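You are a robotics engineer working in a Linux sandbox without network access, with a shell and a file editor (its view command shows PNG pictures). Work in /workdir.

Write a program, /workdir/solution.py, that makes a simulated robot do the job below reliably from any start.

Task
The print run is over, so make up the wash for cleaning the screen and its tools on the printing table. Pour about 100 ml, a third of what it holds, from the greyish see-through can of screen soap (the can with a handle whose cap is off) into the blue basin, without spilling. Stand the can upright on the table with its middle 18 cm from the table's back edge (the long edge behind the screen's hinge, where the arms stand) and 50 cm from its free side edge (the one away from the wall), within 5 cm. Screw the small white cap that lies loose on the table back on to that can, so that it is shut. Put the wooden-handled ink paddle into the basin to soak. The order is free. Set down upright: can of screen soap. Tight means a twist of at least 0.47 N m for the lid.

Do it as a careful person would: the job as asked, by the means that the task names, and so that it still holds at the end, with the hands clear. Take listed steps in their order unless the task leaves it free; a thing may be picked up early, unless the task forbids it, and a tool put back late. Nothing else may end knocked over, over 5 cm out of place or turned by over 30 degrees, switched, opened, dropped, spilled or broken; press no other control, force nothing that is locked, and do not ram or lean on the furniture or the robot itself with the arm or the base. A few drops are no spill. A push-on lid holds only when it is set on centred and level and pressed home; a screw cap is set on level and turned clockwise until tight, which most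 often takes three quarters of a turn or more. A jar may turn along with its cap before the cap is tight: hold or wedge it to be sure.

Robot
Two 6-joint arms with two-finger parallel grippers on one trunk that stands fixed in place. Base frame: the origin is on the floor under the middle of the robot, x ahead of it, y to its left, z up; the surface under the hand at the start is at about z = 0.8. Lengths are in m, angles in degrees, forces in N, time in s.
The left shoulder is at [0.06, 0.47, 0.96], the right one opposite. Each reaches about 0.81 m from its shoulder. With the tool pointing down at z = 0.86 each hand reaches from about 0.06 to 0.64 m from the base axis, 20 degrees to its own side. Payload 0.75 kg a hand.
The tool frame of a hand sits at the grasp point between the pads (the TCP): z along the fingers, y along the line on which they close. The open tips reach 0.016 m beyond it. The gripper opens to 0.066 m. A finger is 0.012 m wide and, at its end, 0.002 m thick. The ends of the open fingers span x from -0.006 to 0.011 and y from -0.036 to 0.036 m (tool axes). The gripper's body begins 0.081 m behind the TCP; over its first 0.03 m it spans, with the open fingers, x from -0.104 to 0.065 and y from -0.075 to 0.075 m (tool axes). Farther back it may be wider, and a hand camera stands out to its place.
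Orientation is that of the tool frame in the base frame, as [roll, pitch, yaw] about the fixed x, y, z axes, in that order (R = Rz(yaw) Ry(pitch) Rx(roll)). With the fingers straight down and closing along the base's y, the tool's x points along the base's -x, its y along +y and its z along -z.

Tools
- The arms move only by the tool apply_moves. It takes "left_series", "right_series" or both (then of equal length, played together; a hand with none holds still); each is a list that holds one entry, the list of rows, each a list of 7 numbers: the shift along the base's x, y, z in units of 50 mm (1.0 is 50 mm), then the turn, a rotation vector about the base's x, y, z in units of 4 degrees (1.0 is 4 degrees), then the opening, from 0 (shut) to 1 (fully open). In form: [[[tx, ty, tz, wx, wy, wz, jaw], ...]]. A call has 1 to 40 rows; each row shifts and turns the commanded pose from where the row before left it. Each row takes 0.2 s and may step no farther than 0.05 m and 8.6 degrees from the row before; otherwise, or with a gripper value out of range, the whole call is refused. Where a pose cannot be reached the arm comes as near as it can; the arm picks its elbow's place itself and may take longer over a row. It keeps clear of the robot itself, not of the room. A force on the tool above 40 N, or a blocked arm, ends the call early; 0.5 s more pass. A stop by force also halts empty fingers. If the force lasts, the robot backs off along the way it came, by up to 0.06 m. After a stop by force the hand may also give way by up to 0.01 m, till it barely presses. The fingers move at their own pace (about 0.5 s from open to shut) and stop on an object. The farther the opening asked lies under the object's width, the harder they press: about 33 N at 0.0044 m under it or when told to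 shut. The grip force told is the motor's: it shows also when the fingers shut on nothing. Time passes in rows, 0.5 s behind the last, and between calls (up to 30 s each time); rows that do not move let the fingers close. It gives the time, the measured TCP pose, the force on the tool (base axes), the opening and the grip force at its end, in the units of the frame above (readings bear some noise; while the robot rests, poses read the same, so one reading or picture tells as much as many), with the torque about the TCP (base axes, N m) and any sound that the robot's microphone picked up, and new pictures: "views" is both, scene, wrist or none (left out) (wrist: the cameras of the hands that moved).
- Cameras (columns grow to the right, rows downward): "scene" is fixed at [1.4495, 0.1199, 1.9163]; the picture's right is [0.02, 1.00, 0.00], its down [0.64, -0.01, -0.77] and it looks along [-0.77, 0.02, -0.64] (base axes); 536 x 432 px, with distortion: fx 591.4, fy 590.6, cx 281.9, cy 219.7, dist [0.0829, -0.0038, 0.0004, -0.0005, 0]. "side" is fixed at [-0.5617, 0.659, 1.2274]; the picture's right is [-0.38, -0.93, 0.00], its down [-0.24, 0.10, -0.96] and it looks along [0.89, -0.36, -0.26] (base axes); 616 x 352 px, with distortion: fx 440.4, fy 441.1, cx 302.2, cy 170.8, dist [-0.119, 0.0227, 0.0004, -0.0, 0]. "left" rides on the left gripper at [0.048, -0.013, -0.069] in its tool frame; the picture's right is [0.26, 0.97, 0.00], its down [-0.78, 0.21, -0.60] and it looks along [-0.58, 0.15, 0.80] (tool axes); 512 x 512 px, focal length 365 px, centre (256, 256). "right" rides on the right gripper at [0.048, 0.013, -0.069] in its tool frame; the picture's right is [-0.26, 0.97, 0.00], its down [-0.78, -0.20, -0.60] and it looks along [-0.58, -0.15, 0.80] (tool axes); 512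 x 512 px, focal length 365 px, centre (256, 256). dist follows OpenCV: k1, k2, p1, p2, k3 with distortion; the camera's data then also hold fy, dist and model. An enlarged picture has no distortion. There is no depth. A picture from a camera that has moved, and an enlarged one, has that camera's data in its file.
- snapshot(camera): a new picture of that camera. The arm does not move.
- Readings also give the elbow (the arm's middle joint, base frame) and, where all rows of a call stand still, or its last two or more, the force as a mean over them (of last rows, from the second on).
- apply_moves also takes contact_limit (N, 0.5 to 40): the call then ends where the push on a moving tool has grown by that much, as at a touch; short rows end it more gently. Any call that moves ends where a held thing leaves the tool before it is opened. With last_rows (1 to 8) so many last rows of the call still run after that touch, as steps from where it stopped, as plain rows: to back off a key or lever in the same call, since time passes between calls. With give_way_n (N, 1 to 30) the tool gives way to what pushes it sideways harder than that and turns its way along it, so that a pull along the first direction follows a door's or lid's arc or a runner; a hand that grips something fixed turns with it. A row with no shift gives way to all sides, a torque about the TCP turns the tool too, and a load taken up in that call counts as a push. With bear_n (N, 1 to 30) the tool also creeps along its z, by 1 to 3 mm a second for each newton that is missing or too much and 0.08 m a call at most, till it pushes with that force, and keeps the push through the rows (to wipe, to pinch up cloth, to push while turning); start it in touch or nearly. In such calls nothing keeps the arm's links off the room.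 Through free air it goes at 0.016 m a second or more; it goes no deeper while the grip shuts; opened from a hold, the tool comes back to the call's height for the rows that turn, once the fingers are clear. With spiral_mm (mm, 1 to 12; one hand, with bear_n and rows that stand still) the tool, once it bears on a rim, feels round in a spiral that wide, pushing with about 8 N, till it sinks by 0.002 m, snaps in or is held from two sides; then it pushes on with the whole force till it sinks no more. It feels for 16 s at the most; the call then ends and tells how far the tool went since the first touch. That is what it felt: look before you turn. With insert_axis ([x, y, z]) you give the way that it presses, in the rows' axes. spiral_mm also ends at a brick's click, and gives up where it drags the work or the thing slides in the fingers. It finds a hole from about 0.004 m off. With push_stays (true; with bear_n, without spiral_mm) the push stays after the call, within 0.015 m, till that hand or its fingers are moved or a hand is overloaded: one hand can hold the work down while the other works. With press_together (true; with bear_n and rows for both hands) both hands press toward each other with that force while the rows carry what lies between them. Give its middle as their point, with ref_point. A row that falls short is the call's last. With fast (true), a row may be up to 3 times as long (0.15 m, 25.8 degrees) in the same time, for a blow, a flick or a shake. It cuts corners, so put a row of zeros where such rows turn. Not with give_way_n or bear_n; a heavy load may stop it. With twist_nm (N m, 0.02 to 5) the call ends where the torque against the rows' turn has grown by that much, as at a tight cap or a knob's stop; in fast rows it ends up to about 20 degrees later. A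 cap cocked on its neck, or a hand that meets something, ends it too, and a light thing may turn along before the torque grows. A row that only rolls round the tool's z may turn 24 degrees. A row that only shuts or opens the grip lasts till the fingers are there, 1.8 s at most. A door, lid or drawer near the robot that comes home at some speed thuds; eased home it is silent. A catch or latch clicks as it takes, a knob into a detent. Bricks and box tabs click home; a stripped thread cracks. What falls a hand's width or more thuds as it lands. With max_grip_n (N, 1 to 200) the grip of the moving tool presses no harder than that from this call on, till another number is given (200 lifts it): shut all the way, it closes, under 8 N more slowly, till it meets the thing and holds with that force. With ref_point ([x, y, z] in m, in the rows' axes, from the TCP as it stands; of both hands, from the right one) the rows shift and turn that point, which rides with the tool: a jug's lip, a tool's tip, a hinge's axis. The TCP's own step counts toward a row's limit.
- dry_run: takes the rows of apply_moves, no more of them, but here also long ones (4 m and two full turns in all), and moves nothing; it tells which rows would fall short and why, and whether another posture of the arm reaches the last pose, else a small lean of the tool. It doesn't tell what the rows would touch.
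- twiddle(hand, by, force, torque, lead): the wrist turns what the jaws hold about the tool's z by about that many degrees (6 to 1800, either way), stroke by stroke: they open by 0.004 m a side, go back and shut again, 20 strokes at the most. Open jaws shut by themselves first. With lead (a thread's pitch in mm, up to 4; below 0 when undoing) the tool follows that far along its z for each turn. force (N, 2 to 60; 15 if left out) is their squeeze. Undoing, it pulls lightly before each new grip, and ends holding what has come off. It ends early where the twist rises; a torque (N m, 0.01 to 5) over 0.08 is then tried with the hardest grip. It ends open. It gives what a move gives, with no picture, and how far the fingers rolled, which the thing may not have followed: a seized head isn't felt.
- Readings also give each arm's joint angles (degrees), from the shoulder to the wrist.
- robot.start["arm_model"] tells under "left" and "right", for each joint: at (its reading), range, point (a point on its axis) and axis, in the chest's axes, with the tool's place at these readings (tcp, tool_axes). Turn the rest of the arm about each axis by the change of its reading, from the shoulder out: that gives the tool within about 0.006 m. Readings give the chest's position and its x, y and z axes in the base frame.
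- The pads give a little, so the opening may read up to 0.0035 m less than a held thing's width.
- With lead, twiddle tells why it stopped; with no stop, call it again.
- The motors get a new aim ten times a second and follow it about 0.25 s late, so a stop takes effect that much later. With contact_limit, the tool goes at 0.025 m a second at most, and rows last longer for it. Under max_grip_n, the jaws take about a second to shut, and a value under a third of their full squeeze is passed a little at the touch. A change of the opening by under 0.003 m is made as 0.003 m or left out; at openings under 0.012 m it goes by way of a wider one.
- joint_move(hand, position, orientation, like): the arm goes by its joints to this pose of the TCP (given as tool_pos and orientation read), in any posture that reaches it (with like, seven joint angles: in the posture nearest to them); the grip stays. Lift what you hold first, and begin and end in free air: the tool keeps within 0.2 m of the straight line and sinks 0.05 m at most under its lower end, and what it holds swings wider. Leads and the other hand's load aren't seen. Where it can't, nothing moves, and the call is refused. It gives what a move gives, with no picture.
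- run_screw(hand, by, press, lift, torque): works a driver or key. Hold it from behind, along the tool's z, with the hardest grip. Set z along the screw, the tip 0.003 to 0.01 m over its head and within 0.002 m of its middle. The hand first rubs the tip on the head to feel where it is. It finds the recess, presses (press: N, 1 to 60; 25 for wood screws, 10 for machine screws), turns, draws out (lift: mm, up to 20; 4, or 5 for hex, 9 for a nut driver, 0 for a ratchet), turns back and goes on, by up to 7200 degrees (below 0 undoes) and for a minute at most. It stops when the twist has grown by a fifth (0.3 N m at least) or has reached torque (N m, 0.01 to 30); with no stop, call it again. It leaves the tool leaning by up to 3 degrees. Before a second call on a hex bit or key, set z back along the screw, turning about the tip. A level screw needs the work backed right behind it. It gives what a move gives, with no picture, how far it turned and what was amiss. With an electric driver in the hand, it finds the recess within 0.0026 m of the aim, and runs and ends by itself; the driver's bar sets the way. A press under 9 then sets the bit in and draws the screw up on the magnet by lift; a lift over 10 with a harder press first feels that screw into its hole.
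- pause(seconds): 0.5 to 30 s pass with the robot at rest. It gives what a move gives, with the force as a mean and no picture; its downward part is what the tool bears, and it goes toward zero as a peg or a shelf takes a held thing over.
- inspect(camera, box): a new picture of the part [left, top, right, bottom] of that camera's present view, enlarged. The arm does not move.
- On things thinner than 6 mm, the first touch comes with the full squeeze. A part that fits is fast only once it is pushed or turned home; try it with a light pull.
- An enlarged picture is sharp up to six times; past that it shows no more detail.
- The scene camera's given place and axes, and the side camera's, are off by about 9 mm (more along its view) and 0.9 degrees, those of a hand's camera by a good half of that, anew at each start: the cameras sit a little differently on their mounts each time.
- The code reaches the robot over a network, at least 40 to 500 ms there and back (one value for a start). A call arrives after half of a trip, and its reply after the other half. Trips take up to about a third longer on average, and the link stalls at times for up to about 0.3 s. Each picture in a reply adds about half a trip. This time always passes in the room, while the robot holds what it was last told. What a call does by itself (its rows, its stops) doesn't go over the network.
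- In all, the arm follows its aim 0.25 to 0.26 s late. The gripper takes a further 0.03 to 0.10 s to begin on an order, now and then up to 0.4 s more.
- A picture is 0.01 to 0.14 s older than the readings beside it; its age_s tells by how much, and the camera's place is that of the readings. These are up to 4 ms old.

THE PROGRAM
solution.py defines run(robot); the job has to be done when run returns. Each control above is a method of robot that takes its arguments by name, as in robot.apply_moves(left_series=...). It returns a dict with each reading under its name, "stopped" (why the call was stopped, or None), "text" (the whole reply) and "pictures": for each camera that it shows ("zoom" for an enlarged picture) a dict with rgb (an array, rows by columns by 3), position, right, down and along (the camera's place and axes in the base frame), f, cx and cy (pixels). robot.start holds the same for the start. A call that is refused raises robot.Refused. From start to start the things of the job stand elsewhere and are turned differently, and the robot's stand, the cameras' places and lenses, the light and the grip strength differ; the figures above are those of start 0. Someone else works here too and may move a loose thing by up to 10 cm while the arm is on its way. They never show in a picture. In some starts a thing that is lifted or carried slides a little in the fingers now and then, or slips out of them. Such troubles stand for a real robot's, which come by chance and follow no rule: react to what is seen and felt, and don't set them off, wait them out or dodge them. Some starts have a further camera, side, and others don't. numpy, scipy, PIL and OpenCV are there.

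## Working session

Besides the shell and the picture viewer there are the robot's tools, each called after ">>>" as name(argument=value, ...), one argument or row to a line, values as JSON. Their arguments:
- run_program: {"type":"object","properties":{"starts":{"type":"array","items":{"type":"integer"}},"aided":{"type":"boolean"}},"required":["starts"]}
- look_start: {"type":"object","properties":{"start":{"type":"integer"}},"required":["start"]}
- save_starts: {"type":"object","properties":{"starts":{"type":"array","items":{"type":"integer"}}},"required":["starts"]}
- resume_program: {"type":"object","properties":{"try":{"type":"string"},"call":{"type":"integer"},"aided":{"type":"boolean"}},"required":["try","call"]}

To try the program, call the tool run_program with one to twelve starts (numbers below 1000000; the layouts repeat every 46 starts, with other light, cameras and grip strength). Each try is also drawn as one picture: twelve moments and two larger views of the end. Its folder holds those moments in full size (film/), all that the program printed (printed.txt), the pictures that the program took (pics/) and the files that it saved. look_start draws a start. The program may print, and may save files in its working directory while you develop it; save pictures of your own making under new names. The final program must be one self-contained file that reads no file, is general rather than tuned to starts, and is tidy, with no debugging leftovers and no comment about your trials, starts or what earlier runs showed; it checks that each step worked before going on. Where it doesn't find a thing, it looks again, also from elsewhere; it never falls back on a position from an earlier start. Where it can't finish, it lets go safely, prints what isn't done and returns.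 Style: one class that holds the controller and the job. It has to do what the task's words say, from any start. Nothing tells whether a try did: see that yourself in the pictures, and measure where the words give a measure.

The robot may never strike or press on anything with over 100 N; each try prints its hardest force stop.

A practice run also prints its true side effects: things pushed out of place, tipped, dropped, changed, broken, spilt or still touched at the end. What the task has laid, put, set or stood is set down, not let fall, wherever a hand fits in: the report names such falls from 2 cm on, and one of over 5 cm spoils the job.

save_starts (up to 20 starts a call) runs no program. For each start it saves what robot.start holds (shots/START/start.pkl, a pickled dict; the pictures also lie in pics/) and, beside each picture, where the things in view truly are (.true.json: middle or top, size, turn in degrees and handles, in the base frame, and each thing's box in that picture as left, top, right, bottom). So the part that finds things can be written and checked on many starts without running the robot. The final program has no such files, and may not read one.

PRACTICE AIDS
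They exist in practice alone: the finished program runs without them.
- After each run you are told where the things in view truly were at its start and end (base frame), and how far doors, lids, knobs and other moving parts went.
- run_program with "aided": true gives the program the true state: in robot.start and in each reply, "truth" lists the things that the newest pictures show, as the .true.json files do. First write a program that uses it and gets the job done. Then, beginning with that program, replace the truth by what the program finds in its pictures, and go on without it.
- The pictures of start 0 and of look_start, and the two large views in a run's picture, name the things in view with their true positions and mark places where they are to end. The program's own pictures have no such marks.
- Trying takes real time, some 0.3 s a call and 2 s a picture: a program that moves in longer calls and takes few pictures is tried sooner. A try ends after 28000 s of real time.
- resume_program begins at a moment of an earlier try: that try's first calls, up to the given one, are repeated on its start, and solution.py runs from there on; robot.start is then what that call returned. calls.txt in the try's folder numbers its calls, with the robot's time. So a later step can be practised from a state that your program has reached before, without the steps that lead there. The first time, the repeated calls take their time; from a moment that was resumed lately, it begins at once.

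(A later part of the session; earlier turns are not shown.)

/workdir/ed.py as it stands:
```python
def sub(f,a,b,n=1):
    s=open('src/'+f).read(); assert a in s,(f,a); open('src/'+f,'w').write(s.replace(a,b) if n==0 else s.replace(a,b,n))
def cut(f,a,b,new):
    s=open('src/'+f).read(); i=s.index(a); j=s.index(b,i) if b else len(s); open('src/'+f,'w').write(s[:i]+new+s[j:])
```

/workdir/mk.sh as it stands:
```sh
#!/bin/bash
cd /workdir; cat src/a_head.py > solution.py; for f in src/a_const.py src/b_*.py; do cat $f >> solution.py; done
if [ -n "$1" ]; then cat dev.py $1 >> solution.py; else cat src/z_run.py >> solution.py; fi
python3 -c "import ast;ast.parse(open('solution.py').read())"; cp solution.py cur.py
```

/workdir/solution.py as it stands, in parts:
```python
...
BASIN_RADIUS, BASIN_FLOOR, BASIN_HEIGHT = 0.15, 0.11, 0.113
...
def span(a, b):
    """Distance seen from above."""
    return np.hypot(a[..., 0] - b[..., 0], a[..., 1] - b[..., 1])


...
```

```bash
cd /workdir && sed -n 275,290p src/a_head.py; cat src/a_const.py | sed -n 108,112p; sed -n 1,200p src/b_1motion.py
```

```text
        pairs.append(np.column_stack([good + start, best[good]]))
    i, j = np.vstack(pairs).T
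    if len(i) < 15:
        return none
    plane, agree = cv2.findHomography(pa[i], pb[j], cv2.RANSAC, 0.0012)
    if plane is None or agree.sum() < 15:
        return none
    return i[agree.ravel() > 0], j[agree.ravel() > 0]


    top, best = best_of(score, guess * [1, 0, 1], [0.007, 0.002, 0.008], [0.0007, 0.0007, 0.001])
    return top if best > 0.6 else None


class WashJob:
    """The controller of both arms, what it knows of the table, and the steps of the job."""

    def __init__(self, robot):
        self.robot = robot
        self.state = dict(robot.start)
        self.aim = {hand: self.reading(hand) for hand in SIDE}
        self.jaw = {hand: 1.0 for hand in SIDE}
        self.error = {hand: (np.zeros(3), np.eye(3)) for hand in SIDE}
        self.mount = {hand: None for hand in SIDE}
        self.sweeps = {hand: 0 for hand in SIDE}
        self.failed = {hand: [] for hand in SIDE}
        self.table_colour = {}
        self.map = self.basin = self.can = self.cap = self.paddle = None
        self.back_edge, self.side_edge = PLATFORM_EDGE, None
        self.held = self.pinched = None
        self.can_fell = False
        self.loaded_bend = LOADED_BEND
        self.stowed, self.taken = set(), {}
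        self.can_height, self.poured, self.flow_tilt = CAN_HEIGHT, 0, None

    # ---- moving ----

    def call(self, name, **arguments):
        try:
            reply = getattr(self.robot, name)(**arguments)
        except self.robot.Refused as refusal:
            raise RuntimeError(f"the robot refused: {refusal}") from refusal
        self.state.update(reply)
        return reply

    def reading(self, hand):
        angles = self.state[hand + "_orientation"]
        return np.array(self.state[hand + "_tool_pos"]), Rotation.from_euler("xyz", angles, degrees=True).as_matrix()

    def width(self, hand):
        return self.state[hand + "_gripper_width"]

    def joints(self, hand):
        return np.delete(self.state[hand + "_joint angles"], 2) * [-SIDE[hand], 1, 1, -SIDE[hand], 1, -SIDE[hand]]

    def as_true(self, hand, pose):
        shift, swing = self.error[hand]
        return pose[0] + shift, swing @ pose[1]

    def as_read(self, hand, pose):
        shift, swing = self.error[hand]
        return pose[0] - shift, swing.T @ pose[1]

    def where(self, hand):
        return self.as_true(hand, self.reading(hand))

    def sag(self, hand):
        """How far a hand hangs below its aim."""
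        return self.aim[hand][0][2] - self.reading(hand)[0][2]

    def room(self, points, can=True):
        """The least distance of points (on the last axis) from the table, its clutter, the basin and the can."""
        height = points[..., 2] - TABLE_Z
        free = height - np.where(points[..., 0] > self.back_edge + FREE_DEPTH, 0.07, 0.012)
        free = np.minimum(free, np.maximum(height - 0.06, points[..., 0] - PLATFORM_EDGE))
        posts = [(self.basin, BASIN_RADIUS, BASIN_HEIGHT)]
        if can and self.can is not None:
            handle = self.can.place + 0.055 * heading(self.can.yaw)
            posts += [(self.can.place, CAN_RADIUS, CAN_HEIGHT), (handle, 0.02, 0.145)]
        for place, radius, top in posts:
            if place is not None:
                free = np.minimum(free, np.maximum(height - top, span(points, place) - radius))
        return free.min(-1)

    def way_costs(self, hand, p, R, load):
        """A cost for ways of the hand (poses on the last axis): infinite if out of reach.

        A stretched elbow costs much, above all under load, because the arm then sags and misreads forces.
        """
        q = joints_for(hand, *self.as_read(hand, (p, R)))
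        margin, bend = joint_margin(q).min(-1), q[..., 2]
        lack = np.maximum(np.where(load, self.loaded_bend, FREE_BEND) - bend, 0).max(-1)
        straight = np.maximum(WRIST_BEND - q[..., 4], 0).max(-1)
        smooth = np.abs(np.diff(q, axis=-2)).max((-1, -2)) < 60
        possible = smooth & (margin > 7) & (bend > 40 * np.array(load)).all(-1)
        return np.where(possible, 3 / np.clip(margin, 7, 30) + lack**2 / 180 + straight**2 / 22, np.inf)

    def ease(self, hand, p, R, load=True):
        """The cost of ways, with shares for coming near the table or the basin, and for grips that have failed."""
        room = self.room(in_pose(p, R, BODY_POINTS), can=False).min(-1)
        cramped = np.interp(room, [0.016, 0.025, 0.035, 0.06], [4, 0.4, 0.23, 0.13], np.inf)
        cost = self.way_costs(hand, p, R, load) + cramped
        for place, axes in self.failed[hand]:
            cost += ((np.linalg.norm(p - place, axis=-1) < 0.02) & ((R * axes).sum((-1, -2)) > 2.97)).any(-1)
        return cost

    def play(self, hand, aims, rest=0, **options):
        """Command one row for each aim (in the readings' frame). True if nothing ended it early."""
        rows, (p, R) = [], self.aim[hand]
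        for p_next, R_next in aims:
            rows.append([*map(float, (p_next - p) / 0.05), *map(float, turn_of(R_next @ R.T) / 4), self.jaw[hand]])
            p, R = p_next, R_next
        rows += [[0.0] * 6 + [self.jaw[hand]]] * rest
        for start in range(0, len(rows), 40):
            reply = self.call("apply_moves", **{hand + "_series": [rows[start:start + 40]]}, **options)
            if reply["stopped"] or "out of reach" in reply["text"]:
                self.aim[hand] = self.reading(hand)
                return False
        self.aim[hand] = p, R
        return True

    def follow(self, hand, poses, step=0.025, step_turn=6.0, **options):
        """Go straight from pose to pose, slowly where the arm's big joints have far to go."""
        aims = [self.aim[hand]]
        for pose in poses:
            goal = self.as_read(hand, pose)
            swing = np.abs(joints_for(hand, *goal) - joints_for(hand, *aims[-1]))[:3].max()
            aims += between(aims[-1], goal, step, step_turn, swing / 3)
        return self.play(hand, aims[1:], **options)

    def shift(self, hand, by, **options):
        p, R = self.as_true(hand, self.aim[hand])
        return self.follow(hand, [(p + by, R)], **options)

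    def arched_way(self, hand, pose):
        """Aims that take a hand to a pose by turning its joints evenly, its elbow kept bent, arching over things."""
        start = np.r_[joints_for(hand, *self.aim[hand])[:3], self.joints(hand)[3:]]
        end = joints_for(hand, *self.as_read(hand, pose))
        if joint_margin(end) < -10:
            raise RuntimeError(f"the {hand} arm cannot reach a place")
        end = np.clip(end, JOINT_LOW, JOINT_HIGH)
        shares = np.linspace(0, 1, int(np.abs(end - start).max()) + 12)[:, None]
        hump = np.minimum(1, 3.5 * np.sin(np.pi * shares))
        q = start + shares * (end - start)
        q += np.maximum(FREE_BEND + 5 - q[:, 2:3], 0) * hump * [0, -0.8, 1, 0, 0, 0]
        best = None
        for arch in (0, 4, 8, 12, 18, 25, 35):
            p, R = pose_for(hand, q - arch * hump * [0, 1, 0, 0, 0, 0])
            if arch and span(p - HAND * R[..., 2], shoulder(hand)).min() < 0.08:
                break
            room = self.room(in_pose(*self.as_true(hand, (p, R)), HAND_POINTS))
            spare = (room - np.minimum(0.04, min(room[0], room[-1]) - 0.003)).min()
            if best is None or spare > best[0]:
                best = spare, list(zip(p, R))
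            if spare >= 0:
                break
        aims, way = [self.aim[hand]], best[1]
        for now, following in zip(way, way[1:] + [None]):
            if following is None or len(between(aims[-1], following, 0.04, 8.0)) > 1:
                aims += between(aims[-1], now, 0.04, 8.0)
        return aims[1:]

    def travel(self, hand, pose, rest=0):
        """Take an empty or lightly loaded hand to a pose; if it is stopped, it rises, draws in and tries again."""
        for _ in range(4):
            through = self.play(hand, self.arched_way(hand, pose), rest=rest)
            p, R = self.where(hand)
            if through or (np.linalg.norm(p - pose[0]) < 0.015 and np.linalg.norm(turn_of(R @ pose[1].T)) < 6):
                return
            inward = np.interp(self.joints(hand)[2], [30, LOADED_BEND], [0.06, 0])
            self.shift(hand, 0.04 * UP + inward * heading(bearing(shoulder(hand) - p)))
        raise RuntimeError(f"the {hand} arm was stopped on its way")

    def reach(self, hand, pose, within=0.0015, tries=5, step=0.015):
        """Go straight to a pose and take out what sag and friction leave between the hand and it."""
        for _ in range(tries):
            p, R = self.where(hand)
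            miss, swing = pose[0] - p, turn_of(pose[1] @ R.T)
            if np.linalg.norm(miss) < within and np.linalg.norm(swing) < 600 * within:
                return True
            p, R = self.as_true(hand, self.aim[hand])
            gain = 1.0 if np.linalg.norm(miss) > 0.012 else 0.8
            if not self.follow(hand, [(p + gain * miss, turn(gain * swing) @ R)], step=step, rest=1):
                break
        return False

    def touch_down(self, hand, pose):
        """Reach a pose just over the table. Fingertips that meet the table sooner are not pressed on to it."""
        self.reach(hand, pose, tries=1)
        for _ in range(3):
            level, aimed = self.where(hand)[0][2], self.aim[hand][0][2]
            self.reach(hand, pose, tries=1)
            asked = aimed - self.aim[hand][0][2]
            if asked > 0.003 and level - self.where(hand)[0][2] < asked / 4:
                self.shift(hand, (asked + 0.003) * UP, rest=1)
                break

    def grip(self, hand, opening):
        """Open or shut the fingers; gives the width at which they end."""
        self.jaw[hand] = float(np.clip(opening / OPENING, 0, 1))
        if not self.play(hand, [], rest=4):
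            self.play(hand, [], rest=4)
        return self.width(hand)

    def seize(self, hand, width):
        """Shut the fingers. True if they meet something of the width expected."""
        self.taken[hand] = self.where(hand)
        return abs(self.grip(hand, 0) - width) < 0.004

    def holds(self, hand):
        return self.jaw[hand] == 0 and self.width(hand) > 0.008

    def rise(self, hand, level):
        """Raise a hand to a level, however much its arm sags. It stops if it loses what it holds."""
```

```bash
cd /workdir && cat src/b_2sight.py src/b_3can.py
```

```text
    # ---- finding the things ----

    def learn_colour(self, cams):
        """Take the table's colour in each camera as the measure for all other colours."""
        points = grid(0.34, 0.56, -0.3, 0.15, 0.004)
        for hand in SIDE:
            flats = [rectify(cam, cam.rgb, points) for cam in cams if cam.hand == hand]
            colours = np.vstack([flat[seen] for flat, seen in flats])
            self.table_colour[hand] = np.median(colours[colours[:, 0] > colours[:, 2]], 0)

    def tinted(self, cam):
        """Add to a picture how bright, wood-brown, olive and blue each pixel is."""
        colour = blur(cam.rgb.astype(np.float32), 0.6)
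        light = np.log((colour + 8) / (self.table_colour[cam.hand] + 8)).astype(np.float32)
        red, green, blue = np.moveaxis(blur(light, 1.0), 2, 0)
        cam.shade = light.mean(2)
        cam.bright = np.clip(light[..., :2].mean(2), -0.15, 0.8)
        cam.green = green - red
        cam.wood = np.clip((0.06 - cam.green) / 0.04, -1, 1)
        cam.dull_yellow = np.minimum((green - blue + 0.09) / 0.04, (0.4 - green) / 0.1)
        cam.olive = olive(cam, 0.037)
        cam.blue = np.clip((blue - green - 0.2) / 0.1, -1, 1)
        return cam

    def find_edges(self, cams):
        """The table's back edge and its free side edge: where the brown wood begins.

        Where that does not show plainly, the right hand looks down on their corner.
        """
        def edge(points, axis):
            profile = mosaic(cams, "wood", points)[0].mean(1 - axis)
            steps = np.convolve(profile, [1] * 20 + [-1] * 20, "valid") / 40
            return np.unique(points[..., axis])[steps.argmax() + 20], steps.max()

        for needed, slope in ((0.65, 85), (0.5, 75), (0.4, None)):
            back, back_step = edge(grid(0.12, 0.5, -0.3, 0.2, 0.002), 0)
            side, side_step = edge(grid(back + 0.02, back + 0.2, -0.75, -0.15, 0.002), 1)
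            if min(back_step, side_step) > needed:
                self.back_edge, self.side_edge = back, side
                return
            corner = np.array([back + 0.08, max(side, -0.6), TABLE_Z])
            cam = slope and self.view_from("right", corner, 135, slope, 0.3, (45, 5, 0.06))
            if cam and cam.located:
                cams = cams + [cam]
        raise RuntimeError("an edge of the table is not to be seen")

    def table_raster(self, step, height):
        x, y = self.back_edge, self.side_edge
        return grid(x - 0.04, x + 0.4, y + 0.02, y + 1.15, step, height)

    def beside_basin(self, places):
        return self.basin is None or span(places, self.basin) > BASIN_RADIUS - 0.02

    def find_basin(self, cams):
        points = self.table_raster(0.003, BASIN_HEIGHT)
        place, _, likeness = match_flat(mosaic(cams, "blue", points), points, disc(BASIN_RADIUS, 0.125, 0.175), 0.18)
        return place if likeness > 0.5 else None

    def find_paddle(self, cams, near=None):
        """The paddle's middle and the heading of its blade. Where it is expected, a part of it will do."""
        needed = 0.6 if near is None else 0.5
        if near is None:
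            points = self.table_raster(0.003, 0.012)
            place, yaw, _ = match_flat(mosaic(cams, "bright", points), points, paddle_pattern, 0.125, range(0, 360, 4))
            near = SimpleNamespace(place=place, yaw=yaw)
        x, y, _ = near.place
        points = grid(x - 0.15, x + 0.15, y - 0.15, y + 0.15, 0.0012, 0.012)
        place, yaw, likeness = match_flat(mosaic(cams, "bright", points), points, paddle_pattern, 0.125,
                                          near.yaw + np.arange(-5, 6), near.place)
        return SimpleNamespace(place=place, yaw=yaw) if likeness > needed else None

    def find_cap(self, cams, near=None):
        if near is None:
            points = self.table_raster(0.0015, CAP_HEIGHT)
        else:
            x, y, _ = near.place
            points = grid(x - 0.05, x + 0.05, y - 0.05, y + 0.05, 0.0004, CAP_HEIGHT)
        bright, seen = mosaic(cams, "bright", points)
        seen &= self.beside_basin(points)
        place, _, likeness = match_flat((bright, seen), points, disc(CAP_RADIUS, 0, 0.027), 0.028)
        return SimpleNamespace(place=place, yaw=0) if likeness > 0.7 else None

    def find_can(self, cams):
        """The place of the can's axis and the heading of its handle, from its outline in several pictures."""
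        def cover(x, model):
            points = in_pose(at_height(x, 0), spin(x[:, 2]), model)
            return sum(sample(cam.olive, project(cam, points), 0) for cam in cams).mean(-1) * self.beside_basin(x)

        middle = [self.back_edge + 0.2, self.side_edge + 0.5, 0]
        x, _ = best_of(lambda x: cover(x, CAN_POINTS * [0.8, 0.8, 1]), middle, [0.2, 0.45, 0], [0.01, 0.01, 1], 1)
        x, score = best_of(lambda x: cover(x, CAN_POINTS) + 0.6 * cover(x, HANDLE_POINTS), x, [0.015, 0.015, 180],
                           [0.003, 0.003, 7.5])
        return SimpleNamespace(place=at_height(x, 0), yaw=x[2]) if score > 1.5 else None

    def outline_fit(self, cam, yaws):
        """For turns of the can in its place: how many square centimetres of its outline a picture fills."""
        masks = np.zeros((len(yaws), *cam.green[::2, ::2].shape), np.uint8)
        centimetre = 0.005 * cam.f / np.linalg.norm(at_height(self.can.place, 0.12) - cam.p)
        for mask, R in zip(masks, spin(yaws)):
            body, handle = ((4 * project(cam, in_pose(self.can.place, R, part))).astype(np.int32)
                            for part in (CAN_OUTLINE, HANDLE_POINTS))
            cv2.fillConvexPoly(mask, cv2.convexHull(body), 1, shift=3)
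            cv2.polylines(mask, [handle], False, 1, round(1.4 * centimetre + 0.5), shift=3)
        core = cam.green[::2, ::2][masks.all(0) & (cam.clear[::2, ::2] > 0)]
        if len(core) < 20:
            return np.zeros(len(yaws))
        return (masks * olive(cam, np.median(core) - 0.07)[::2, ::2]).sum((1, 2)) / centimetre**2

    def find_top(self, cam, reach):
        """The middle of the can's mouth, or of its cap, near where it is thought to be; renews the can's stand."""
        rings = CAP_RINGS if "cap" in self.stowed else MOUTH_RINGS
        top = find_circle(cam, rings, at_height(self.can.place, self.can_height), reach, 0.004 if cam.located else 0.02)
        if top is not None and cam.located:
            self.can.place = at_height(top, 0)
            yaws = self.can.yaw + np.arange(-42, 43, 2)
            fit = self.outline_fit(cam, yaws)
            if (cam.p - top)[2] > 0.7 * span(cam.p, top) and fit.max() > max(fit[0], fit[-1]) + 1:
                self.can.yaw = yaws[fit.argmax()]
        return top

    def study_can(self):
        """Look down on the can, from several sides if need be, to be sure of its place and its handle's side."""
        hand = min(SIDE, key=lambda hand: span(shoulder(hand), self.can.place))
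        self.make_room_for(hand)
        yaws, fits = np.arange(0, 360, 3), []
        for slope, aside in ((80, 0), (68, 70), (68, -70)):
            side = bearing(shoulder(hand) - self.can.place) + aside
            cam = self.view_from(hand, at_height(self.can.place, self.can_height), side, slope, 0.19, (70, 16, 0.08))
            if cam and cam.located and self.find_top(cam, 0.028) is not None:
                fits.append(self.outline_fit(cam, yaws))
                fit = sum(fits)
                self.can.yaw = yaws[fit.argmax()]
                if fit.max() > fit[np.abs(wrap(yaws - self.can.yaw)) > 45].max() + 1.5:
                    break
        if not fits:
            self.can = None

    def take_stock(self, cams):
        """Find the things that are still loose on the table in a set of located pictures."""
        for name in ("basin", "can", "paddle", "cap"):
            if name not in self.stowed:
                setattr(self, name, getattr(self, "find_" + name)(cams))
        if self.can is not None:
            self.study_can()

    def look_round(self):
        """Look over the whole table anew."""
        self.take_stock([cam for hand in SIDE for cam in self.sweep(hand, self.look) if cam.located])

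    def need(self, *names):
        """Make sure that things are known, looking again where they are not."""
        for _ in range(2):
            if any(getattr(self, name) is None for name in names):
                self.look_round()
        for name in names:
            if getattr(self, name) is None:
                raise RuntimeError(f"the {name} is not to be found")

    # ---- moving the can ----

    def table_place(self, offsets):
        return np.array([self.back_edge, self.side_edge, TABLE_Z]) + offsets

    def clear_of_cap(self, places):
        return np.full(len(places), 1.0) if self.cap is None else span(places, self.cap.place)

    def clear_of_paddle(self, places):
        if self.paddle is None:
            return np.full(len(places), 1.0)
        line = self.paddle.place + np.linspace(-PADDLE_HALF, PADDLE_HALF, 9)[:, None] * heading(self.paddle.yaw)
        return span(places[:, None], line).min(1)

    def free_places(self):
        """Places on the table where the can could stand."""
        x, y = combinations(np.arange(-0.1, 0.061, 0.02), np.arange(-0.28, 0.081, 0.02))
        places = self.table_place(GOAL + np.column_stack([x, y, 0 * x]))
        return places[(span(places, self.basin) > BASIN_RADIUS + 0.08) & (self.clear_of_cap(places) > 0.09)
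                      & (self.clear_of_paddle(places) > 0.085)]

    def neck_pose(self, place, toward, kind):
        lean, roll, height = NECK_GRIPS[kind].T
        return at_height(place, height + self.can_height - CAN_HEIGHT), attitude(toward, lean, roll)

    @staticmethod
    def hover(p, R):
        """The place over a grip from which the whole hand is higher than the can."""
        lowest = in_pose(p, R, HAND_POINTS)[..., 2].min(-1)
        return p + np.multiply.outer(TABLE_Z + CAN_HEIGHT + 0.035 - lowest, UP)

    def grip_costs(self, hand, places):
        """Costs by place, turn of the can, and heading and kind of the grip as the can stands now."""
        n, toward, kind = combinations(np.arange(len(places)), TURNS, np.arange(len(NECK_GRIPS)))
        p, R = self.neck_pose(places[n], toward, kind)
        way = np.stack([p, p + (LIFT + SAG) * UP, self.hover(p, R)], 1)
        costs = self.ease(hand, way, np.stack([R] * 3, 1), [True, True, False]).reshape(len(places), len(TURNS), -1)
        handle = np.abs(wrap(self.can.yaw - TURNS))[:, None]
        beside = (handle < 62) | ((handle > 130) & (NECK_GRIPS[:, 0] <= 40))
        return by_turn(costs) + np.where(beside, 0, np.inf)

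    def carry_way(self, start, toward, kind, place, swing):
        """Poses of the hand while the lifted can goes from a start to a place and turns by an angle."""
        share = np.linspace(0, 1, 13)
        spots = start[..., None, :] + share[:, None] * (place - start)[..., None, :]
        p, R = self.neck_pose(spots, np.expand_dims(toward, -1) + share * np.expand_dims(swing, -1),
                              np.expand_dims(kind, -1).T)
        return p + LIFT * UP, R

    def carry_costs(self, hand, start, toward, kind, place, turned):
        """Costs of carrying the can from starts to places, each the better way round, and the angles of those ways."""
        swings, costs = np.array([turned % 360, turned % 360 - 360]), []
        for swing in swings:
            p, R = self.carry_way(start, toward, kind, place, swing)
            clear = span(p, self.basin).min(1) >= np.minimum(BASIN_RADIUS + 0.075, span(start, self.basin) - 0.002)
            effort = MOVE_PRICE + span(start, place) + np.abs(swing) / 1000
            strain = np.maximum(self.ease(hand, p, R), self.ease(hand, p + SAG * UP, R))
            costs.append(np.where(clear, effort + strain, np.inf))
        return np.min(costs, 0), np.choose(np.argmin(costs, 0), swings)

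    def costs_before(self, cost, hand, places, grip):
        """From the costs of the can's stands: their costs if the hand may first move the can once."""
        ends = (cost[..., None, None] + grip).reshape(cost.size, -1)
        totals = grip.reshape(cost.size, -1) + ends.min(0)
        stand = np.flatnonzero(totals.min(1) + MOVE_PRICE < cost.ravel())
        before = cost.copy()
        if len(stand):
            way = totals[stand].argmin(1)
            (n, k), (m, turned) = (np.unravel_index(index, cost.shape) for index in (stand, ends.argmin(0)[way]))
            j, kind = np.unravel_index(way, grip.shape[2:])
            carry, _ = self.carry_costs(hand, places[n], TURNS[j] + TURNS[k], kind, places[m], TURNS[turned] - TURNS[k])
            before[n, k] = np.minimum(cost[n, k], totals[stand, way] + carry)
        return before

    def plan_move(self, wanted):
        """The next move toward a wanted stand of the can: hand, heading and kind of grip, place, turn.

        wanted gives the costs by place and turn. None if no move is worth its price.
        """
        places = np.vstack([self.can.place, self.free_places()])
        grips = {hand: self.grip_costs(hand, places) for hand in SIDE}
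        cost = wanted(places, grips) + np.zeros(len(TURNS))
        best, least = (cost[0, 0], None), cost.min()
        for moves in (1, 2, 3, 4):
            if best[0] < least + moves * (MOVE_PRICE + 1):
                break
            if moves > 1:
                cost = np.min([self.costs_before(cost, hand, places, grips[hand]) for hand in SIDE], 0)
            for hand, grip in grips.items():
                total = cost[..., None, None] + grip + grip[0, 0]
                order = np.argsort(total, None)[:min(1500, (total < best[0]).sum())]
                if len(order):
                    n, k, j, kind = np.unravel_index(order, total.shape)
                    carry, swing = self.carry_costs(hand, self.can.place, TURNS[j], kind, places[n], TURNS[k])
                    m = (total.flat[order] + carry).argmin()
                    if total.flat[order[m]] + carry[m] < best[0]:
                        best = total.flat[order[m]] + carry[m], (hand, TURNS[j[m]], kind[m], places[n[m]], swing[m])
        if not np.isfinite(best[0]):
            raise RuntimeError("there is no way to move the can to where it is needed")
        return best[1]

    def take_can(self, hand, toward, kind):
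        """Grip the can by its neck. False if it is no longer where it was seen, or the grip fails."""
        p, R = self.neck_pose(self.can.place, toward, kind)
        below = p - at_height(self.can.place, self.can_height)
        self.travel(hand, (self.hover(p, R), R), rest=2)
        for rise, reach in ((0.035, 0.022), (0.0, 0.012), (0.0, 0.006)):
            top = self.find_top(self.look(hand), reach)
            if top is not None:
                self.reach(hand, (top + below + rise * UP, R), tries=1 if rise else 4)
            elif reach > 0.01:
                break
        else:
            self.held = SimpleNamespace(top=-R.T @ below, axes=self.where(hand)[1].T, sag=self.sag(hand))
            if self.seize(hand, WIDTH["cap" if "cap" in self.stowed else "neck"]):
                return True
        self.failed[hand].append((p, R))
        self.let_go(hand)
        return False

    def slide(self, hand):
        """How far the can has sunk in the fingers; infinite where its mouth is not to be seen there."""
        cam = self.tinted(self.picture(hand))
        cam.clear[:] = 1
        top = find_circle(cam, MOUTH_RINGS, self.held.top, 0.012, 0.016, self.held.axes)
        return np.inf if top is None else (self.held.top - top) @ self.held.axes[:, 2]

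    def lift_can(self, hand, height):
        """Raise the can by a height. False if it has left the fingers."""
        self.rise(hand, self.where(hand)[0][2] + height)
        return self.holds(hand)

    def carry(self, hand, poses):
        """Take the can through poses, the aim above them by as much as the arm sags. False if that fails."""
        stops, sag = 0, None
        while poses and stops < 3 and self.holds(hand):
            sag = sag if stops else self.sag(hand)
            if self.follow(hand, [(p + sag * UP, R) for p, R in poses[:4]], step=0.02, step_turn=5.0):
                poses = poses[4:]
            elif self.holds(hand):
                stops += 1
                self.loaded_bend = min(self.loaded_bend + 3, LOADED_BEND + 15)
                self.shift(hand, sag * UP, step=0.02)
        return not poses and self.holds(hand)

    def set_can_down(self, hand, pose):
        """Lower the can until the table has taken its weight, and let go. A hand that has lost it only rises."""
        self.look(hand)
        aim_p, aim_R = self.as_true(hand, self.aim[hand])
        x, y, _ = aim_p + pose[0] - self.where(hand)[0]
        if self.holds(hand):
            self.follow(hand, [(np.array([x, y, aim_p[2]]), aim_R)], step=0.015)
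        if self.holds(hand):
            self.follow(hand, [(np.array([x, y, pose[0][2] + self.held.sag - 0.003]), pose[1])], step=0.008, rest=2)
        self.can.place, self.can_fell = at_height(self.where(hand)[0], 0), not self.holds(hand)
        if self.can_fell:
            self.rise(hand, self.hover(*self.where(hand))[2])
        self.let_go(hand)

    def can_stands(self, hand):
        return self.find_top(self.look(hand), 0.022) is not None

    def arrange(self, wanted):
        """Move the can, in as many steps as it takes, until it stands as wanted."""
        for _ in range(10):
            self.need("can", "basin")
            move = self.plan_move(wanted)
            if move is None:
                return
            hand, toward, kind, place, swing = move
            self.make_room_for(hand)
            moved = self.take_can(hand, toward, kind)
            if moved:
                way = list(zip(*self.carry_way(self.can.place, toward, kind, place, swing)))
                if self.lift_can(hand, LIFT) and self.carry(hand, way[1:]):
                    self.can.yaw += swing
                else:
                    moved = False
                p, R = way[-1] if moved else self.where(hand)
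                self.set_can_down(hand, (self.neck_pose(p, 0, kind)[0], R))
            if not (moved and self.can_stands(hand)):
                self.look_round()
        raise RuntimeError("the can did not get to where it is needed")
```

```bash
cd /workdir && cat src/b_4pour.py src/b_6cap.py; cat dev.py e16.py
```

```text
    # ---- pouring ----

    def pour_pose(self, toward, side, tilt):
        """The hand over the basin, the can tipped sideways by a tilt, its lowest corner clear of the rim."""
        angle = np.radians(tilt)
        height = np.maximum(0.225, 0.15 + 0.155 * np.cos(angle) + 0.05 * np.sin(angle))
        place = self.basin - 0.02 * np.expand_dims(side, -1) * heading(toward + 90)
        lean, roll, _ = NECK_GRIPS[-1]
        tipped = turn(-np.expand_dims(side * tilt, -1) * heading(toward))
        return at_height(place, height), tipped @ attitude(toward, lean, roll)

    def plan_tilt(self):
        """The heading of the left hand over the basin, and the side to which it tips the can."""
        toward, side = combinations(np.arange(-105, -29, 7.5), (-1, 1))
        p, R = self.pour_pose(toward[:, None], side[:, None], np.arange(0, 111, 10))
        costs = self.ease("left", p + SAG * UP, R) + 0.1 * (side > 0) + np.abs(toward + 70) / 500
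        if not np.isfinite(costs.min()):
            raise RuntimeError("the left arm cannot tip the can over the basin")
        return toward[costs.argmin()], side[costs.argmin()]

    def pour_way(self, start, grip):
        """Poses of the hand from a stand of the can to over the basin, rising as it comes near."""
        toward, side = self.plan_tilt()
        end = self.pour_pose(toward, side, 0)[0]
        p, R = self.carry_way(start, grip, -1, end, wrap(toward - grip))
        return at_height(p, np.interp(span(p, self.basin), [0.27, 0.45], [end[2] - TABLE_Z, 0.2])), R

    def pour_costs(self, places, grips):
        """Costs by place, turn of the can and heading of the grip with which the left hand would pour."""
        n, grip = combinations(np.arange(len(places)), TURNS)
        p, R = self.pour_way(places[n], grip)
        return grips["left"][..., -1] + by_turn(self.ease("left", p + SAG * UP, R).reshape(len(places), -1))

    def roomy(self, places):
        """A cost for standing the can near the cap or the paddle."""
        return -3 * np.minimum([self.clear_of_cap(places), self.clear_of_paddle(places)], 0.16).sum(0)[:, None]

    def plan_pour(self):
        """Bring the can to where it can be taken for pouring; gives the heading of that grip."""
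        self.arrange(lambda places, grips: self.pour_costs(places, grips).min(2) + self.roomy(places))
        places = self.can.place[None]
        return TURNS[self.pour_costs(places, {"left": self.grip_costs("left", places)})[0, 0].argmin()]

    def pool_radius(self, cam):
        """The radius of the round pool on the basin's floor."""
        x, y, _ = self.basin
        points = grid(x - 0.12, x + 0.12, y - 0.12, y + 0.12, 0.0012, 0.005)
        blue, seen = rectify(cam, cam.blue, points)
        at_rim = on_plane(cam, project(cam, points), BASIN_HEIGHT)
        seen &= span(at_rim, self.basin) < BASIN_RADIUS - 0.016
        points, wet = points[seen], -blue[seen]

        def gains(middle):
            return np.bincount((span(points, middle) / 0.0005).astype(int), wet, 240)[:240].cumsum()

        middle, _ = best_of(lambda middles: np.array([gains(middle).max() for middle in middles]),
                            self.basin[:2], [0.016] * 2, [0.008] * 2, 4)
        return 0.0005 * gains(middle).argmax()

    def tilt(self, hand):
        """How far the held can is tipped."""
        return np.degrees(np.arccos((self.where(hand)[1] @ self.held.axes)[2, 2]))

    def gauge(self, cam):
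        """Wait for the stream to end and reckon how much has been poured.

        The pool's size tells too little where fresh soap spreads inside it, so each degree of tilt counts as well.
        """
        def radius_now():
            return self.pool_radius(self.close_up(cam, at_height(self.basin, 0.02), BASIN_RADIUS))

        if self.flow_tilt is None and radius_now() < 0.012:
            return
        self.call("pause", seconds=4.5)
        tilt = self.tilt("left")
        due = TILT_VOLUME * max(0, tilt - (self.flow_tilt or tilt))
        self.poured = max(POOL_VOLUME * radius_now() ** 2, self.poured + due)
        self.flow_tilt = max(tilt, self.flow_tilt or 0)

    def dose(self, cam):
        """Tip the can bit by bit until enough is poured or the grip gives, and raise it again."""
        toward, side = self.plan_tilt()
        if not self.carry("left", [self.pour_pose(toward, side, tilt) for tilt in range(0, 71, 10)]):
            return
        lag = self.as_true("left", self.aim["left"])[0] - self.where("left")[0]
        tilt, width = 76, self.width("left")
        while self.poured < DOSE - 5 and tilt < 112:
            p, R = self.pour_pose(toward, side, tilt)
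            if not self.follow("left", [(p + lag, R)], step_turn=2) or self.width("left") < width - 0.002:
                break
            self.gauge(cam)
            tilt += min(2, (DOSE - self.poured) / TILT_VOLUME)
        back = [self.pour_pose(toward, side, angle) for angle in range(80, -1, -10)]
        self.follow("left", [(p + lag, R) for p, R in back], step=0.02, step_turn=5)

    def basin_view(self):
        """A picture of the basin by the right hand, in which the basin is found anew."""
        for side, slope in ((-115, 52), (-100, 49), (-125, 46)):
            cam = self.view_from("right", self.basin, side, slope, 0.5, (25, 6, 0.2))
            place = self.find_basin([cam]) if cam and cam.located else None
            if place is not None:
                if span(place, self.basin) > 0.024:
                    self.basin = place
                return cam
        return None

    def pour(self):
        for _ in range(6):
            grip = self.plan_pour()
            self.make_room_for("left")
            if not self.take_can("left", grip, -1):
                self.look_round()
                continue
            home, way = self.where("left"), list(zip(*self.pour_way(self.can.place, grip)))
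            seat = self.slide("left")
            try:
                if self.lift_can("left", way[0][0][2] - home[0][2]) and self.carry("left", way[1:]):
                    cam = self.basin_view()
                    if cam and self.slide("left") < min(seat, 0.002) + 0.005:
                        self.dose(cam)
            finally:
                self.park("right")
                nearest = np.argmin([span(p, self.where("left")[0]) for p, _ in way])
                self.carry("left", way[nearest::-1] + [(home[0] + LIFT * UP, home[1])])
                self.set_can_down("left", home)
            if not self.can_stands("left"):
                self.look_round()
            if self.poured >= DOSE - 10:
                return
        raise RuntimeError(f"only about {self.poured:.0f} ml are poured")

    # ---- capping ----

    @staticmethod
    def handle_way(place, yaw):
        """Poses of the left hand on its way to the can's handle: high, before it, and on it (on the last axis)."""
        R = attitude(yaw + 180, 75, 180)
        p = at_height(place + 0.055 * heading(yaw), 0.136)
        before = p - 0.05 * R[..., 2]
        return np.stack([before + 0.12 * UP, before + 0.04 * UP, p], -2), np.stack([R] * 3, -3)

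    def screw_costs(self, places):
        """Costs by place of the can and heading of the right hand that stands upright over it."""
        n, toward = combinations(np.arange(len(places)), TURNS)
        p, R = self.pinch_pose(at_height(places[n], CAP_SEAT - CAP_HEIGHT), attitude(toward))
        costs = self.ease("right", np.stack([p, p + 0.06 * UP], 1), np.stack([R, R], 1))
        return costs.reshape(len(places), -1)

    def capping_costs(self, places, _):
        """Costs by place and turn of the can for holding it with the left hand and capping it with the right."""
        n, swing = combinations(np.arange(len(places)), TURNS)
        costs = self.ease("left", *self.handle_way(places[n], self.can.yaw + swing), False).reshape(len(places), -1)
        return costs + np.where(self.clear_of_cap(places) > 0.16, self.screw_costs(places).min(1), np.inf)[:, None]

    def hold_handle(self):
        """Pinch the can's handle with the left hand, so that the can cannot turn."""
        def pose(stage):
            return [part[stage] for part in self.handle_way(self.can.place, self.can.yaw)]

        self.make_room_for("left")
        self.travel("left", pose(0), rest=2)
        self.look("left")
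        for stage in (0, 1):
            self.reach("left", pose(stage), within=0.004, tries=2)
            if self.find_top(self.look("left"), 0.022) is None:
                break
        else:
            self.reach("left", pose(2), tries=4)
            if self.seize("left", WIDTH["handle"]):
                return True
        self.failed["left"].append(pose(2))
        self.release_handle()
        return False

    def release_handle(self):
        self.grip("left", OPENING)
        self.shift("left", 0.015 * UP - 0.05 * self.where("left")[1][:, 2], step=0.015)
        self.rise("left", self.hover(*self.where("left"))[2])

    def seat_cap(self):
        """Set the pinched cap level on the can's neck. True if it has sunk over it."""
        away = np.abs(wrap(TURNS - self.can.yaw - 180))
        R = attitude(TURNS[(self.screw_costs(self.can.place[None])[0] + away / 200).argmin()])
        axes = spin(bearing(R[:, 0]) - bearing(self.pinched.axes[0]))
        beside = self.hand_for(at_height(self.can.place - 0.021 * R[:, 0], CAN_HEIGHT + 0.045), axes)
        self.rise("right", beside[0][2])
        if not self.holds("right"):
            return False
        self.travel("right", beside, rest=2)
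        self.reach("right", beside, within=0.003, tries=2)
        cam, rise = self.look("right"), CAP_HEIGHT * self.pinched.axes[:, 2]
        top = find_held_cap(placed(cam, *self.mount["right"]), self.pinched.place + rise)
        mouth = self.find_top(cam, 0.022)
        if top is None or mouth is None:
            return False
        self.pinched.place = top - rise
        for height, within in ((0.008, 0.002), (0.004, 0.001)):
            self.reach("right", self.hand_for(at_height(mouth, CAN_HEIGHT + height), axes), within)
            self.look("right")
        for search in ({}, {"spiral_mm": 5}):
            self.play("right", [], rest=14, bear_n=4, insert_axis=[0, 0, -1], **search)
            self.aim["right"] = self.reading("right")
            self.look("right")
            p, R = self.where("right")
            if (p + R @ top)[2] < TABLE_Z + CAP_SEAT + 0.005:
                return self.holds("right")
        return False

    def roll(self, by, step, rise=0.0, **options):
        """Roll the right hand about the cap's axis, clockwise from above. True if nothing ended it early."""
        (p, R), middle = self.aim["right"], self.pinched.place * [1, 1, 0]
        aims = [(p + R @ (middle - spin(share * by) @ middle) + share * rise * UP, R @ spin(share * by))
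                for share in np.linspace(0, 1, int(abs(by) / step) + 2)[1:]]
        return self.play("right", aims, **options)

    def regrip_cap(self, seat):
        """Let go of the cap, roll the wrist all the way back and take the cap again."""
        self.jaw["right"] = 1.0
        self.shift("right", 0.003 * UP, rest=2)
        self.shift("right", 0.027 * UP)
        self.roll(-ROLL_END - self.joints("right")[5], 8, rest=1)
        R = self.where("right")[1]
        self.reach("right", self.hand_for(seat, spin(bearing((R @ self.pinched.axes)[:, 0]))))
        return abs(self.grip("right", 0) - WIDTH["cap"]) < 0.004

    def tighten(self):
        """Turn the snug cap on in small steps; gives the greatest twist that the wrist felt."""
        most = 0
        for _ in range(6):
            self.roll(7, 2)
            most = max(most, -np.dot(self.state["right_ft_torque"], self.reading("right")[1][:, 2]))
            if most > FIRM_TWIST:
                break
        return most

    def screw_cap(self):
        """Turn the seated cap down stroke by stroke. True once the twist tells that it is tight."""
        p, R = self.where("right")
        seat, snug = p + R @ self.pinched.place - 0.001 * UP, False
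        for _ in range(8):
            if self.joints("right")[5] > ROLL_END - (45 if snug else 15) and not self.regrip_cap(seat):
                break
            if not snug:
                by = ROLL_END - self.joints("right")[5]
                snug = not self.roll(by, 6, -THREAD_PITCH * by / 360, twist_nm=SNUG_TWIST)
            elif self.tighten() > TIGHT_TWIST:
                return True
            else:
                snug = False
        return False

    def cap_can(self):
        for _ in range(6):
            self.need("cap", "can", "basin")
            spot = np.array([self.back_edge + 0.12, max(self.side_edge + 0.08, -0.38), TABLE_Z])
            if span(self.cap.place, spot) > 0.04:
                swing = bearing(spot - shoulder("right")) - bearing(self.cap.place - shoulder("right"))
                self.shift_flat("cap", spot, swing)
                continue
            self.arrange(self.capping_costs)
            R, costs = self.pinches("cap", 0)
            p, R = self.pinch_pose(self.cap.place, R)
            k = self.choose_pinch(p[:, None], R[:, None], costs + self.pinch_costs("right", p, R))
            if not self.hold_handle():
                self.look_round()
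                continue
            seated = self.pinch("cap", "right", R[k]) and self.seat_cap()
            if seated:
                tight = self.screw_cap()
                self.let_go("right")
                self.rise("right", TABLE_Z + CAP_SEAT + 0.09)
            elif self.jaw["right"] == 0:
                self.put_back("right")
            self.release_handle()
            if seated:
                self.cap, self.can_height = None, CAP_SEAT - 0.002
                self.stowed.add("cap")
                if not self.can_stands("right"):
                    self.look_round()
                if not tight:
                    raise RuntimeError("the cap is on, but does not get tight")
                return
            self.look_round()
        raise RuntimeError("the cap did not get on the can")

    # ---- the whole job ----

    def stand_can(self):
        def costs(places, _):
            miss = span(places[:, None] + 0.007 * heading(self.can.yaw + TURNS), self.table_place(GOAL))
            miss[0, 0] += np.inf if self.can_fell else -0.008
            return np.where(miss < 0.028, 600 * miss**2, np.inf)

        self.arrange(costs)

import pickle, time as _time, traceback
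np.set_printoptions(precision=4,suppress=True,linewidth=200)
class Dev(WashJob):
    def __init__(s,robot):
        LAST['s']=s; s.log=[]; s.notes=[]; s.T={}; s.t0=_time.time()
        for t in robot.start.get('truth',[]): s.keep(t)
        super().__init__(robot)
    def call(s,name,**a):
        r=super().call(name,**a); s.log.append((name,a,{k:v for k,v in r.items() if k!='pictures'})); s.flush()
        for t in r.get('truth',[]): s.keep(t)
        extra=[l for l in r['text'].split('\n') if not l.startswith(('left_','right_','chest','time_s','left joints','right joints','stops so far'))]
        if name not in('snapshot','inspect') and (extra or r['stopped']): s.note('  !',name,r['stopped'],extra)
        return r
    def note(s,*a):
        s.notes.append('[%d %.0f] '%(len(s.log),s.state['time_s'])+' '.join(str(np.round(x,4)) if isinstance(x,(np.ndarray,float)) else str(x) for x in a))
    def look(s,hand):
        c=super().look(hand); pass
        s.cams.append((len(s.log),SimpleNamespace(**{k:v for k,v in vars(c).items() if k in('p','R','f','c','hand','reading','width','located','matches')},png=cv2.imencode('.jpg',c.rgb,[1,97])[1])))
        s.note('look',hand,LAST['matches'] if c.located else 0,np.round(s.error[hand][0]*1e3,1),np.round(turn_of(s.error[hand][1]),1)); return c
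    cams=[]
    def keep(s,t):
        k=t['name'].split()[-1]
        if k!='lid' or (t['name']=='lid' and t['centre'][0]<.72 and t['centre'][1]<.3): s.T[k]=t
    def flush(s):
        if len(s.log)%20==0:
            import resource
            open('notes.txt','w').write('\n'.join(s.notes)+'\n'); open('mem.txt','w').write('%d MB %.0f cpu %d calls %.0f real\n'%(resource.getrusage(0).ru_maxrss/1024,_time.process_time(),len(s.log),_time.time()-s.t0))
    def st(s,h,tag=''):
        S=s.state; s.note(tag,h,'p',s.where(h)[0],'lag',np.round((s.reading(h)[0]-s.aim[h][0])*1e3,1),np.round(turn_of(s.reading(h)[1]@s.aim[h][1].T),1),'F',S[h+'_ft_force'],'T',S[h+'_ft_torque'],'w',S[h+'_gripper_width'],S[h+'_finger_force'],'q',np.round(s.joints(h)).astype(int))
    def tr(s,n):
        t=s.T[n]; s.note('TRUE',n,t['centre'],t.get('yaw'),t.get('tilt'),{k:v for k,v in t.items() if k not in('name','centre','size','yaw','tilt','box')})
    def true_can(s):
        t=s.T['soap']; return at_height(np.array(t['centre'])-0.0145*heading(t['yaw']),0),t['yaw']
    def zoom(s,cam,P,half):
        pic=s.robot.start['pictures'].get(cam) or s.pics0[cam]; c=camera(pic); u,v=project(c,np.array(P)); H,W=c.rgb.shape[:2]
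        hw=min(half*c.f/np.linalg.norm(P-c.p),W/2-1); hh=hw*H/W; u=np.clip(u,hw,W-hw); v=np.clip(v,hh,H-hh)
        return s.call('inspect',camera=cam,box=[int(u-hw),int(v-hh),int(u+hw),int(v+hh)])
    def truths(s):
        if not s.T: return
        mm=lambda a,b: None if a is None else np.round((a-b)[:2]*1e3).astype(int)
        ax,yaw=s.true_can(); p=s.paddle
        s.note('ERR basin',mm(s.basin,s.T['basin']['centre']),'can',s.can and (mm(s.can.place,ax),round(wrap(s.can.yaw-yaw))),'at',ax,yaw,'tilt',s.T['soap']['tilt'],'pad',p and (mm(p.place,s.T['paddle']['centre']),round(wrap(p.yaw-s.T['paddle']['yaw']))),'cap',s.cap and mm(s.cap.place,s.T['lid']['centre']) if 'lid' in s.T else s.cap)
    def plan_move(s,*a):
        m=super().plan_move(*a); s.note('MOVE',m); return m
    def find_top(s,cam,reach):
        t=super().find_top(cam,reach); s.note('top',t,round(LAST['best'],2),'yaw',s.can.yaw,9,s.T and s.T['soap']['yaw']); return t
    def take_can(s,h,*a):
        r=super().take_can(h,*a); s.st(h,'TAKE %s'%r); return r
    def let_go(s,h,*a):
        s.st(h,'letgo'); super().let_go(h,*a)
    def look_round(s):
        s.note('LOOKROUND'); super().look_round(); s.truths()
    def dump(s):
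        def thin(c):
            if c is not None:
                for k in('shade','bright','wood','olive','blue','green','dull_yellow'): vars(c).pop(k,None)
        for c in [c for k,c in s.cams]+getattr(s,'views',[])+[c for z in getattr(s,'zs',[]) for c in z[3:]]: thin(c)
        for n,a,r in s.log: r.pop('pictures',None)
        s.state.pop('pictures',None)
        open('notes.txt','w').write('\n'.join(s.notes)+'\n')
        pickle.dump(dict(log=s.log,cams=s.cams,start=s.robot.start,vars={k:v for k,v in vars(s).items() if k not in('robot','log','notes','cams','attempt')}),open('log.pkl','wb'))
def run(robot):
    s=Dev(robot)
    try: experiment(s)
    except Exception: s.note(traceback.format_exc()); print(traceback.format_exc()[-700:])
    s.dump()
def aid(s):
    s.basin=at_height(np.array(s.T['basin']['centre']),0); k=s.T['table']['top']; s.back_edge=k[0]-0.125; s.side_edge=k[1]-0.6
    p,y=s.true_can(); s.can=SimpleNamespace(place=p,yaw=y)
def _save(s,tag):
    v={k:v for k,v in vars(s).items() if k not in('robot','log','notes','cams','views','zs','state','attempt')}
    pickle.dump(v,open('ck_%s.pkl'%tag,'wb')); s.note('CHECKPOINT',tag,len(s.log))
def _restore(s,run,tag):
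    vars(s).update(pickle.load(open('/workdir/runs/%s/ck_%s.pkl'%(run,tag),'rb')))
Dev.save=_save; Dev.restore=_restore
def _rel(s,tag):
    if s.T:
        ax,yaw=s.true_can(); l=s.T['lid']; s.note('REL',tag,'lid-axis',np.round((np.array(l['centre'])-ax)*1e3,1),'tilt',l['tilt'],'can yaw',yaw,s.T['soap']['tilt'],ax,'rel',wrap(l['yaw']-yaw))
    s.st('right'); s.st('left')
Dev.rel=_rel

LAST=dict(best=0,flat=0,matches=0)
def _wrapf(name,key,pick):
    f=globals()[name]
    def g(*a,**k):
        r=f(*a,**k); LAST[key]=pick(r); return r
    globals()[name]=g
_wrapf('best_of','best',lambda r:float(r[1])); _wrapf('match_flat','flat',lambda r:float(r[2])); _wrapf('match_features','matches',lambda r:len(r[0]))
def _after(name,fn):
    f=getattr(WashJob,name)
    def g(s,*a,**k):
        r=f(s,*a,**k); fn(s,r,*a); return r
    setattr(Dev,name,g)
_after('slide',lambda s,r,h:s.note('slide',r,round(LAST['best'],2),s.width(h)))
_after('find_paddle',lambda s,r,*a:s.note('sight paddle',r,LAST['flat'],len(a)))
_after('find_cap',lambda s,r,*a:s.note('sight cap',r,LAST['flat'],len(a)))
_after('find_basin',lambda s,r,*a:s.note('basin',r,LAST['flat'],s.T and s.T['basin']['centre']))
_after('find_can',lambda s,r,*a:s.note('can',r,LAST['best']))
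_after('gauge',lambda s,r,*a:s.note('pool',round(s.tilt('left'),1),s.T and s.T['soap']['tilt'],round(s.poured),s.width('left')))
_after('hold_handle',lambda s,r:s.rel('handle %s'%r))
_after('seat_cap',lambda s,r:(s.rel('seated %s'%r),s.save('seated')))
_after('screw_cap',lambda s,r:s.rel('screwed %s'%r))
_after('tighten',lambda s,r:s.note('twist',r))
_after('pinch',lambda s,r,n,h,R:s.st(h,'PINCH %s %s'%(n,r)))
_after('sink_paddle',lambda s,r,y:s.note('SUNK',r))
_after('soaking_plans',lambda s,r:s.note('paddle cost',r[2].min()))
_held=find_held_cap
def find_held_cap(cam,guess):
    r=_held(cam,guess); LAST['s'].note('inhand',r,guess,LAST['best']); return r
_after('tint_at',lambda s,r,*a:s.note('tint',float(r)))
_after('find_edges',lambda s,r,*a:s.note('edges',s.back_edge,s.side_edge))
def experiment(s):
    def attempt(step):
        s.note('STEP',step.__name__); s.save(step.__name__)
        def traced():
            try:
                step()
            except Exception: s.note('FAILED',traceback.format_exc()); raise
        r=WashJob.attempt(s,traced)
        if s.map is not None and s.side_edge is not None: s.truths()
        return r
    import io,contextlib
    s.attempt=attempt; o=io.StringIO()
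    with contextlib.redirect_stdout(o): s.do()
    print(round(s.poured),'ml',o.getvalue().count('Done'),[l for l in o.getvalue().split('\n') if l.startswith('Not')])
```

```bash
cd /workdir && PYTHONPATH=. python3 -c "
from ed import *
sub('b_5pick.py','if span(self.paddle.place, self.basin) < 0.05:','if span(self.paddle.place, self.basin) < BASIN_FLOOR - 0.02:')
" && ./mk.sh e16.py && grep -n 'BASIN_FLOOR' solution.py && cat sm.sh && cat q48.py
```

```text
48:BASIN_RADIUS, BASIN_FLOOR, BASIN_HEIGHT = 0.15, 0.11, 0.113
1399:        wall = np.interp(height, [0, BASIN_HEIGHT], [BASIN_FLOOR, BASIN_RADIUS - 0.005])
1450:            if span(self.paddle.place, self.basin) < BASIN_FLOOR - 0.02:
#!/bin/bash
# short summary of the unusual events of runs
for r in "$@"; do echo == $r; ./n.sh $r 'LOOKR|STEP|!|inhand None|top None|sight .* None|TAKE False|SUNK False|PINCH .* False|REL .* False|Trouble|Error' 125 | grep -v -E 'torque grew|it sank' | sed -E 's/; the commanded pose.*//; s/can yaw.*//; s/! apply_moves //; s/, approached as far as the arm can//; s/ lag .*//; s/ yaw .*//; s/^\[([0-9]+) [0-9]+\]/\1/' | tr '\n' ';' | fold -w 4000; echo; done
import pickle,sys,numpy as np
for run in sys.argv[1:]:
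    try: L=pickle.load(open('runs/'+run+'/log.pkl','rb'))
    except Exception: continue
    W={}; z0={}; out=[]; n_take=0
    for k,(n,a,r) in enumerate(L['log'],1):
        if r['stopped'] and 'left the tool' in r['stopped']:
            h='left' if 'left hand' in r['stopped'] else 'right'; w=W[h]; what='paddle' if w<.022 else 'lid' if w>.034 else 'soap'
            t=[t for t in r.get('truth',[]) if t['name'].split()[-1]==what and t['centre'][0]<.75]
            out.append('%d(+%d) %s w%.0f dz%.0f dxy%.0f %s'%(k,k-z0[h][1],what,w*1e3,(r[h+'_tool_pos'][2]-z0[h][0][2])*1e3,np.hypot(*(np.array(r[h+'_tool_pos'])-z0[h][0])[:2])*1e3,t and (t[0]['centre'][2],t[0]['tilt'])))
        for h in('left','right'):
            if h+'_gripper_width' in r:
                if r[h+'_finger_force']>5 and W.get(h,1)-r[h+'_gripper_width']>.01 and r[h+'_gripper_width']>.008: z0[h]=np.array(r[h+'_tool_pos']),k; n_take+=1
                W[h]=r[h+'_gripper_width']
    print(run,n_take,'; '.join(out)); del L
```

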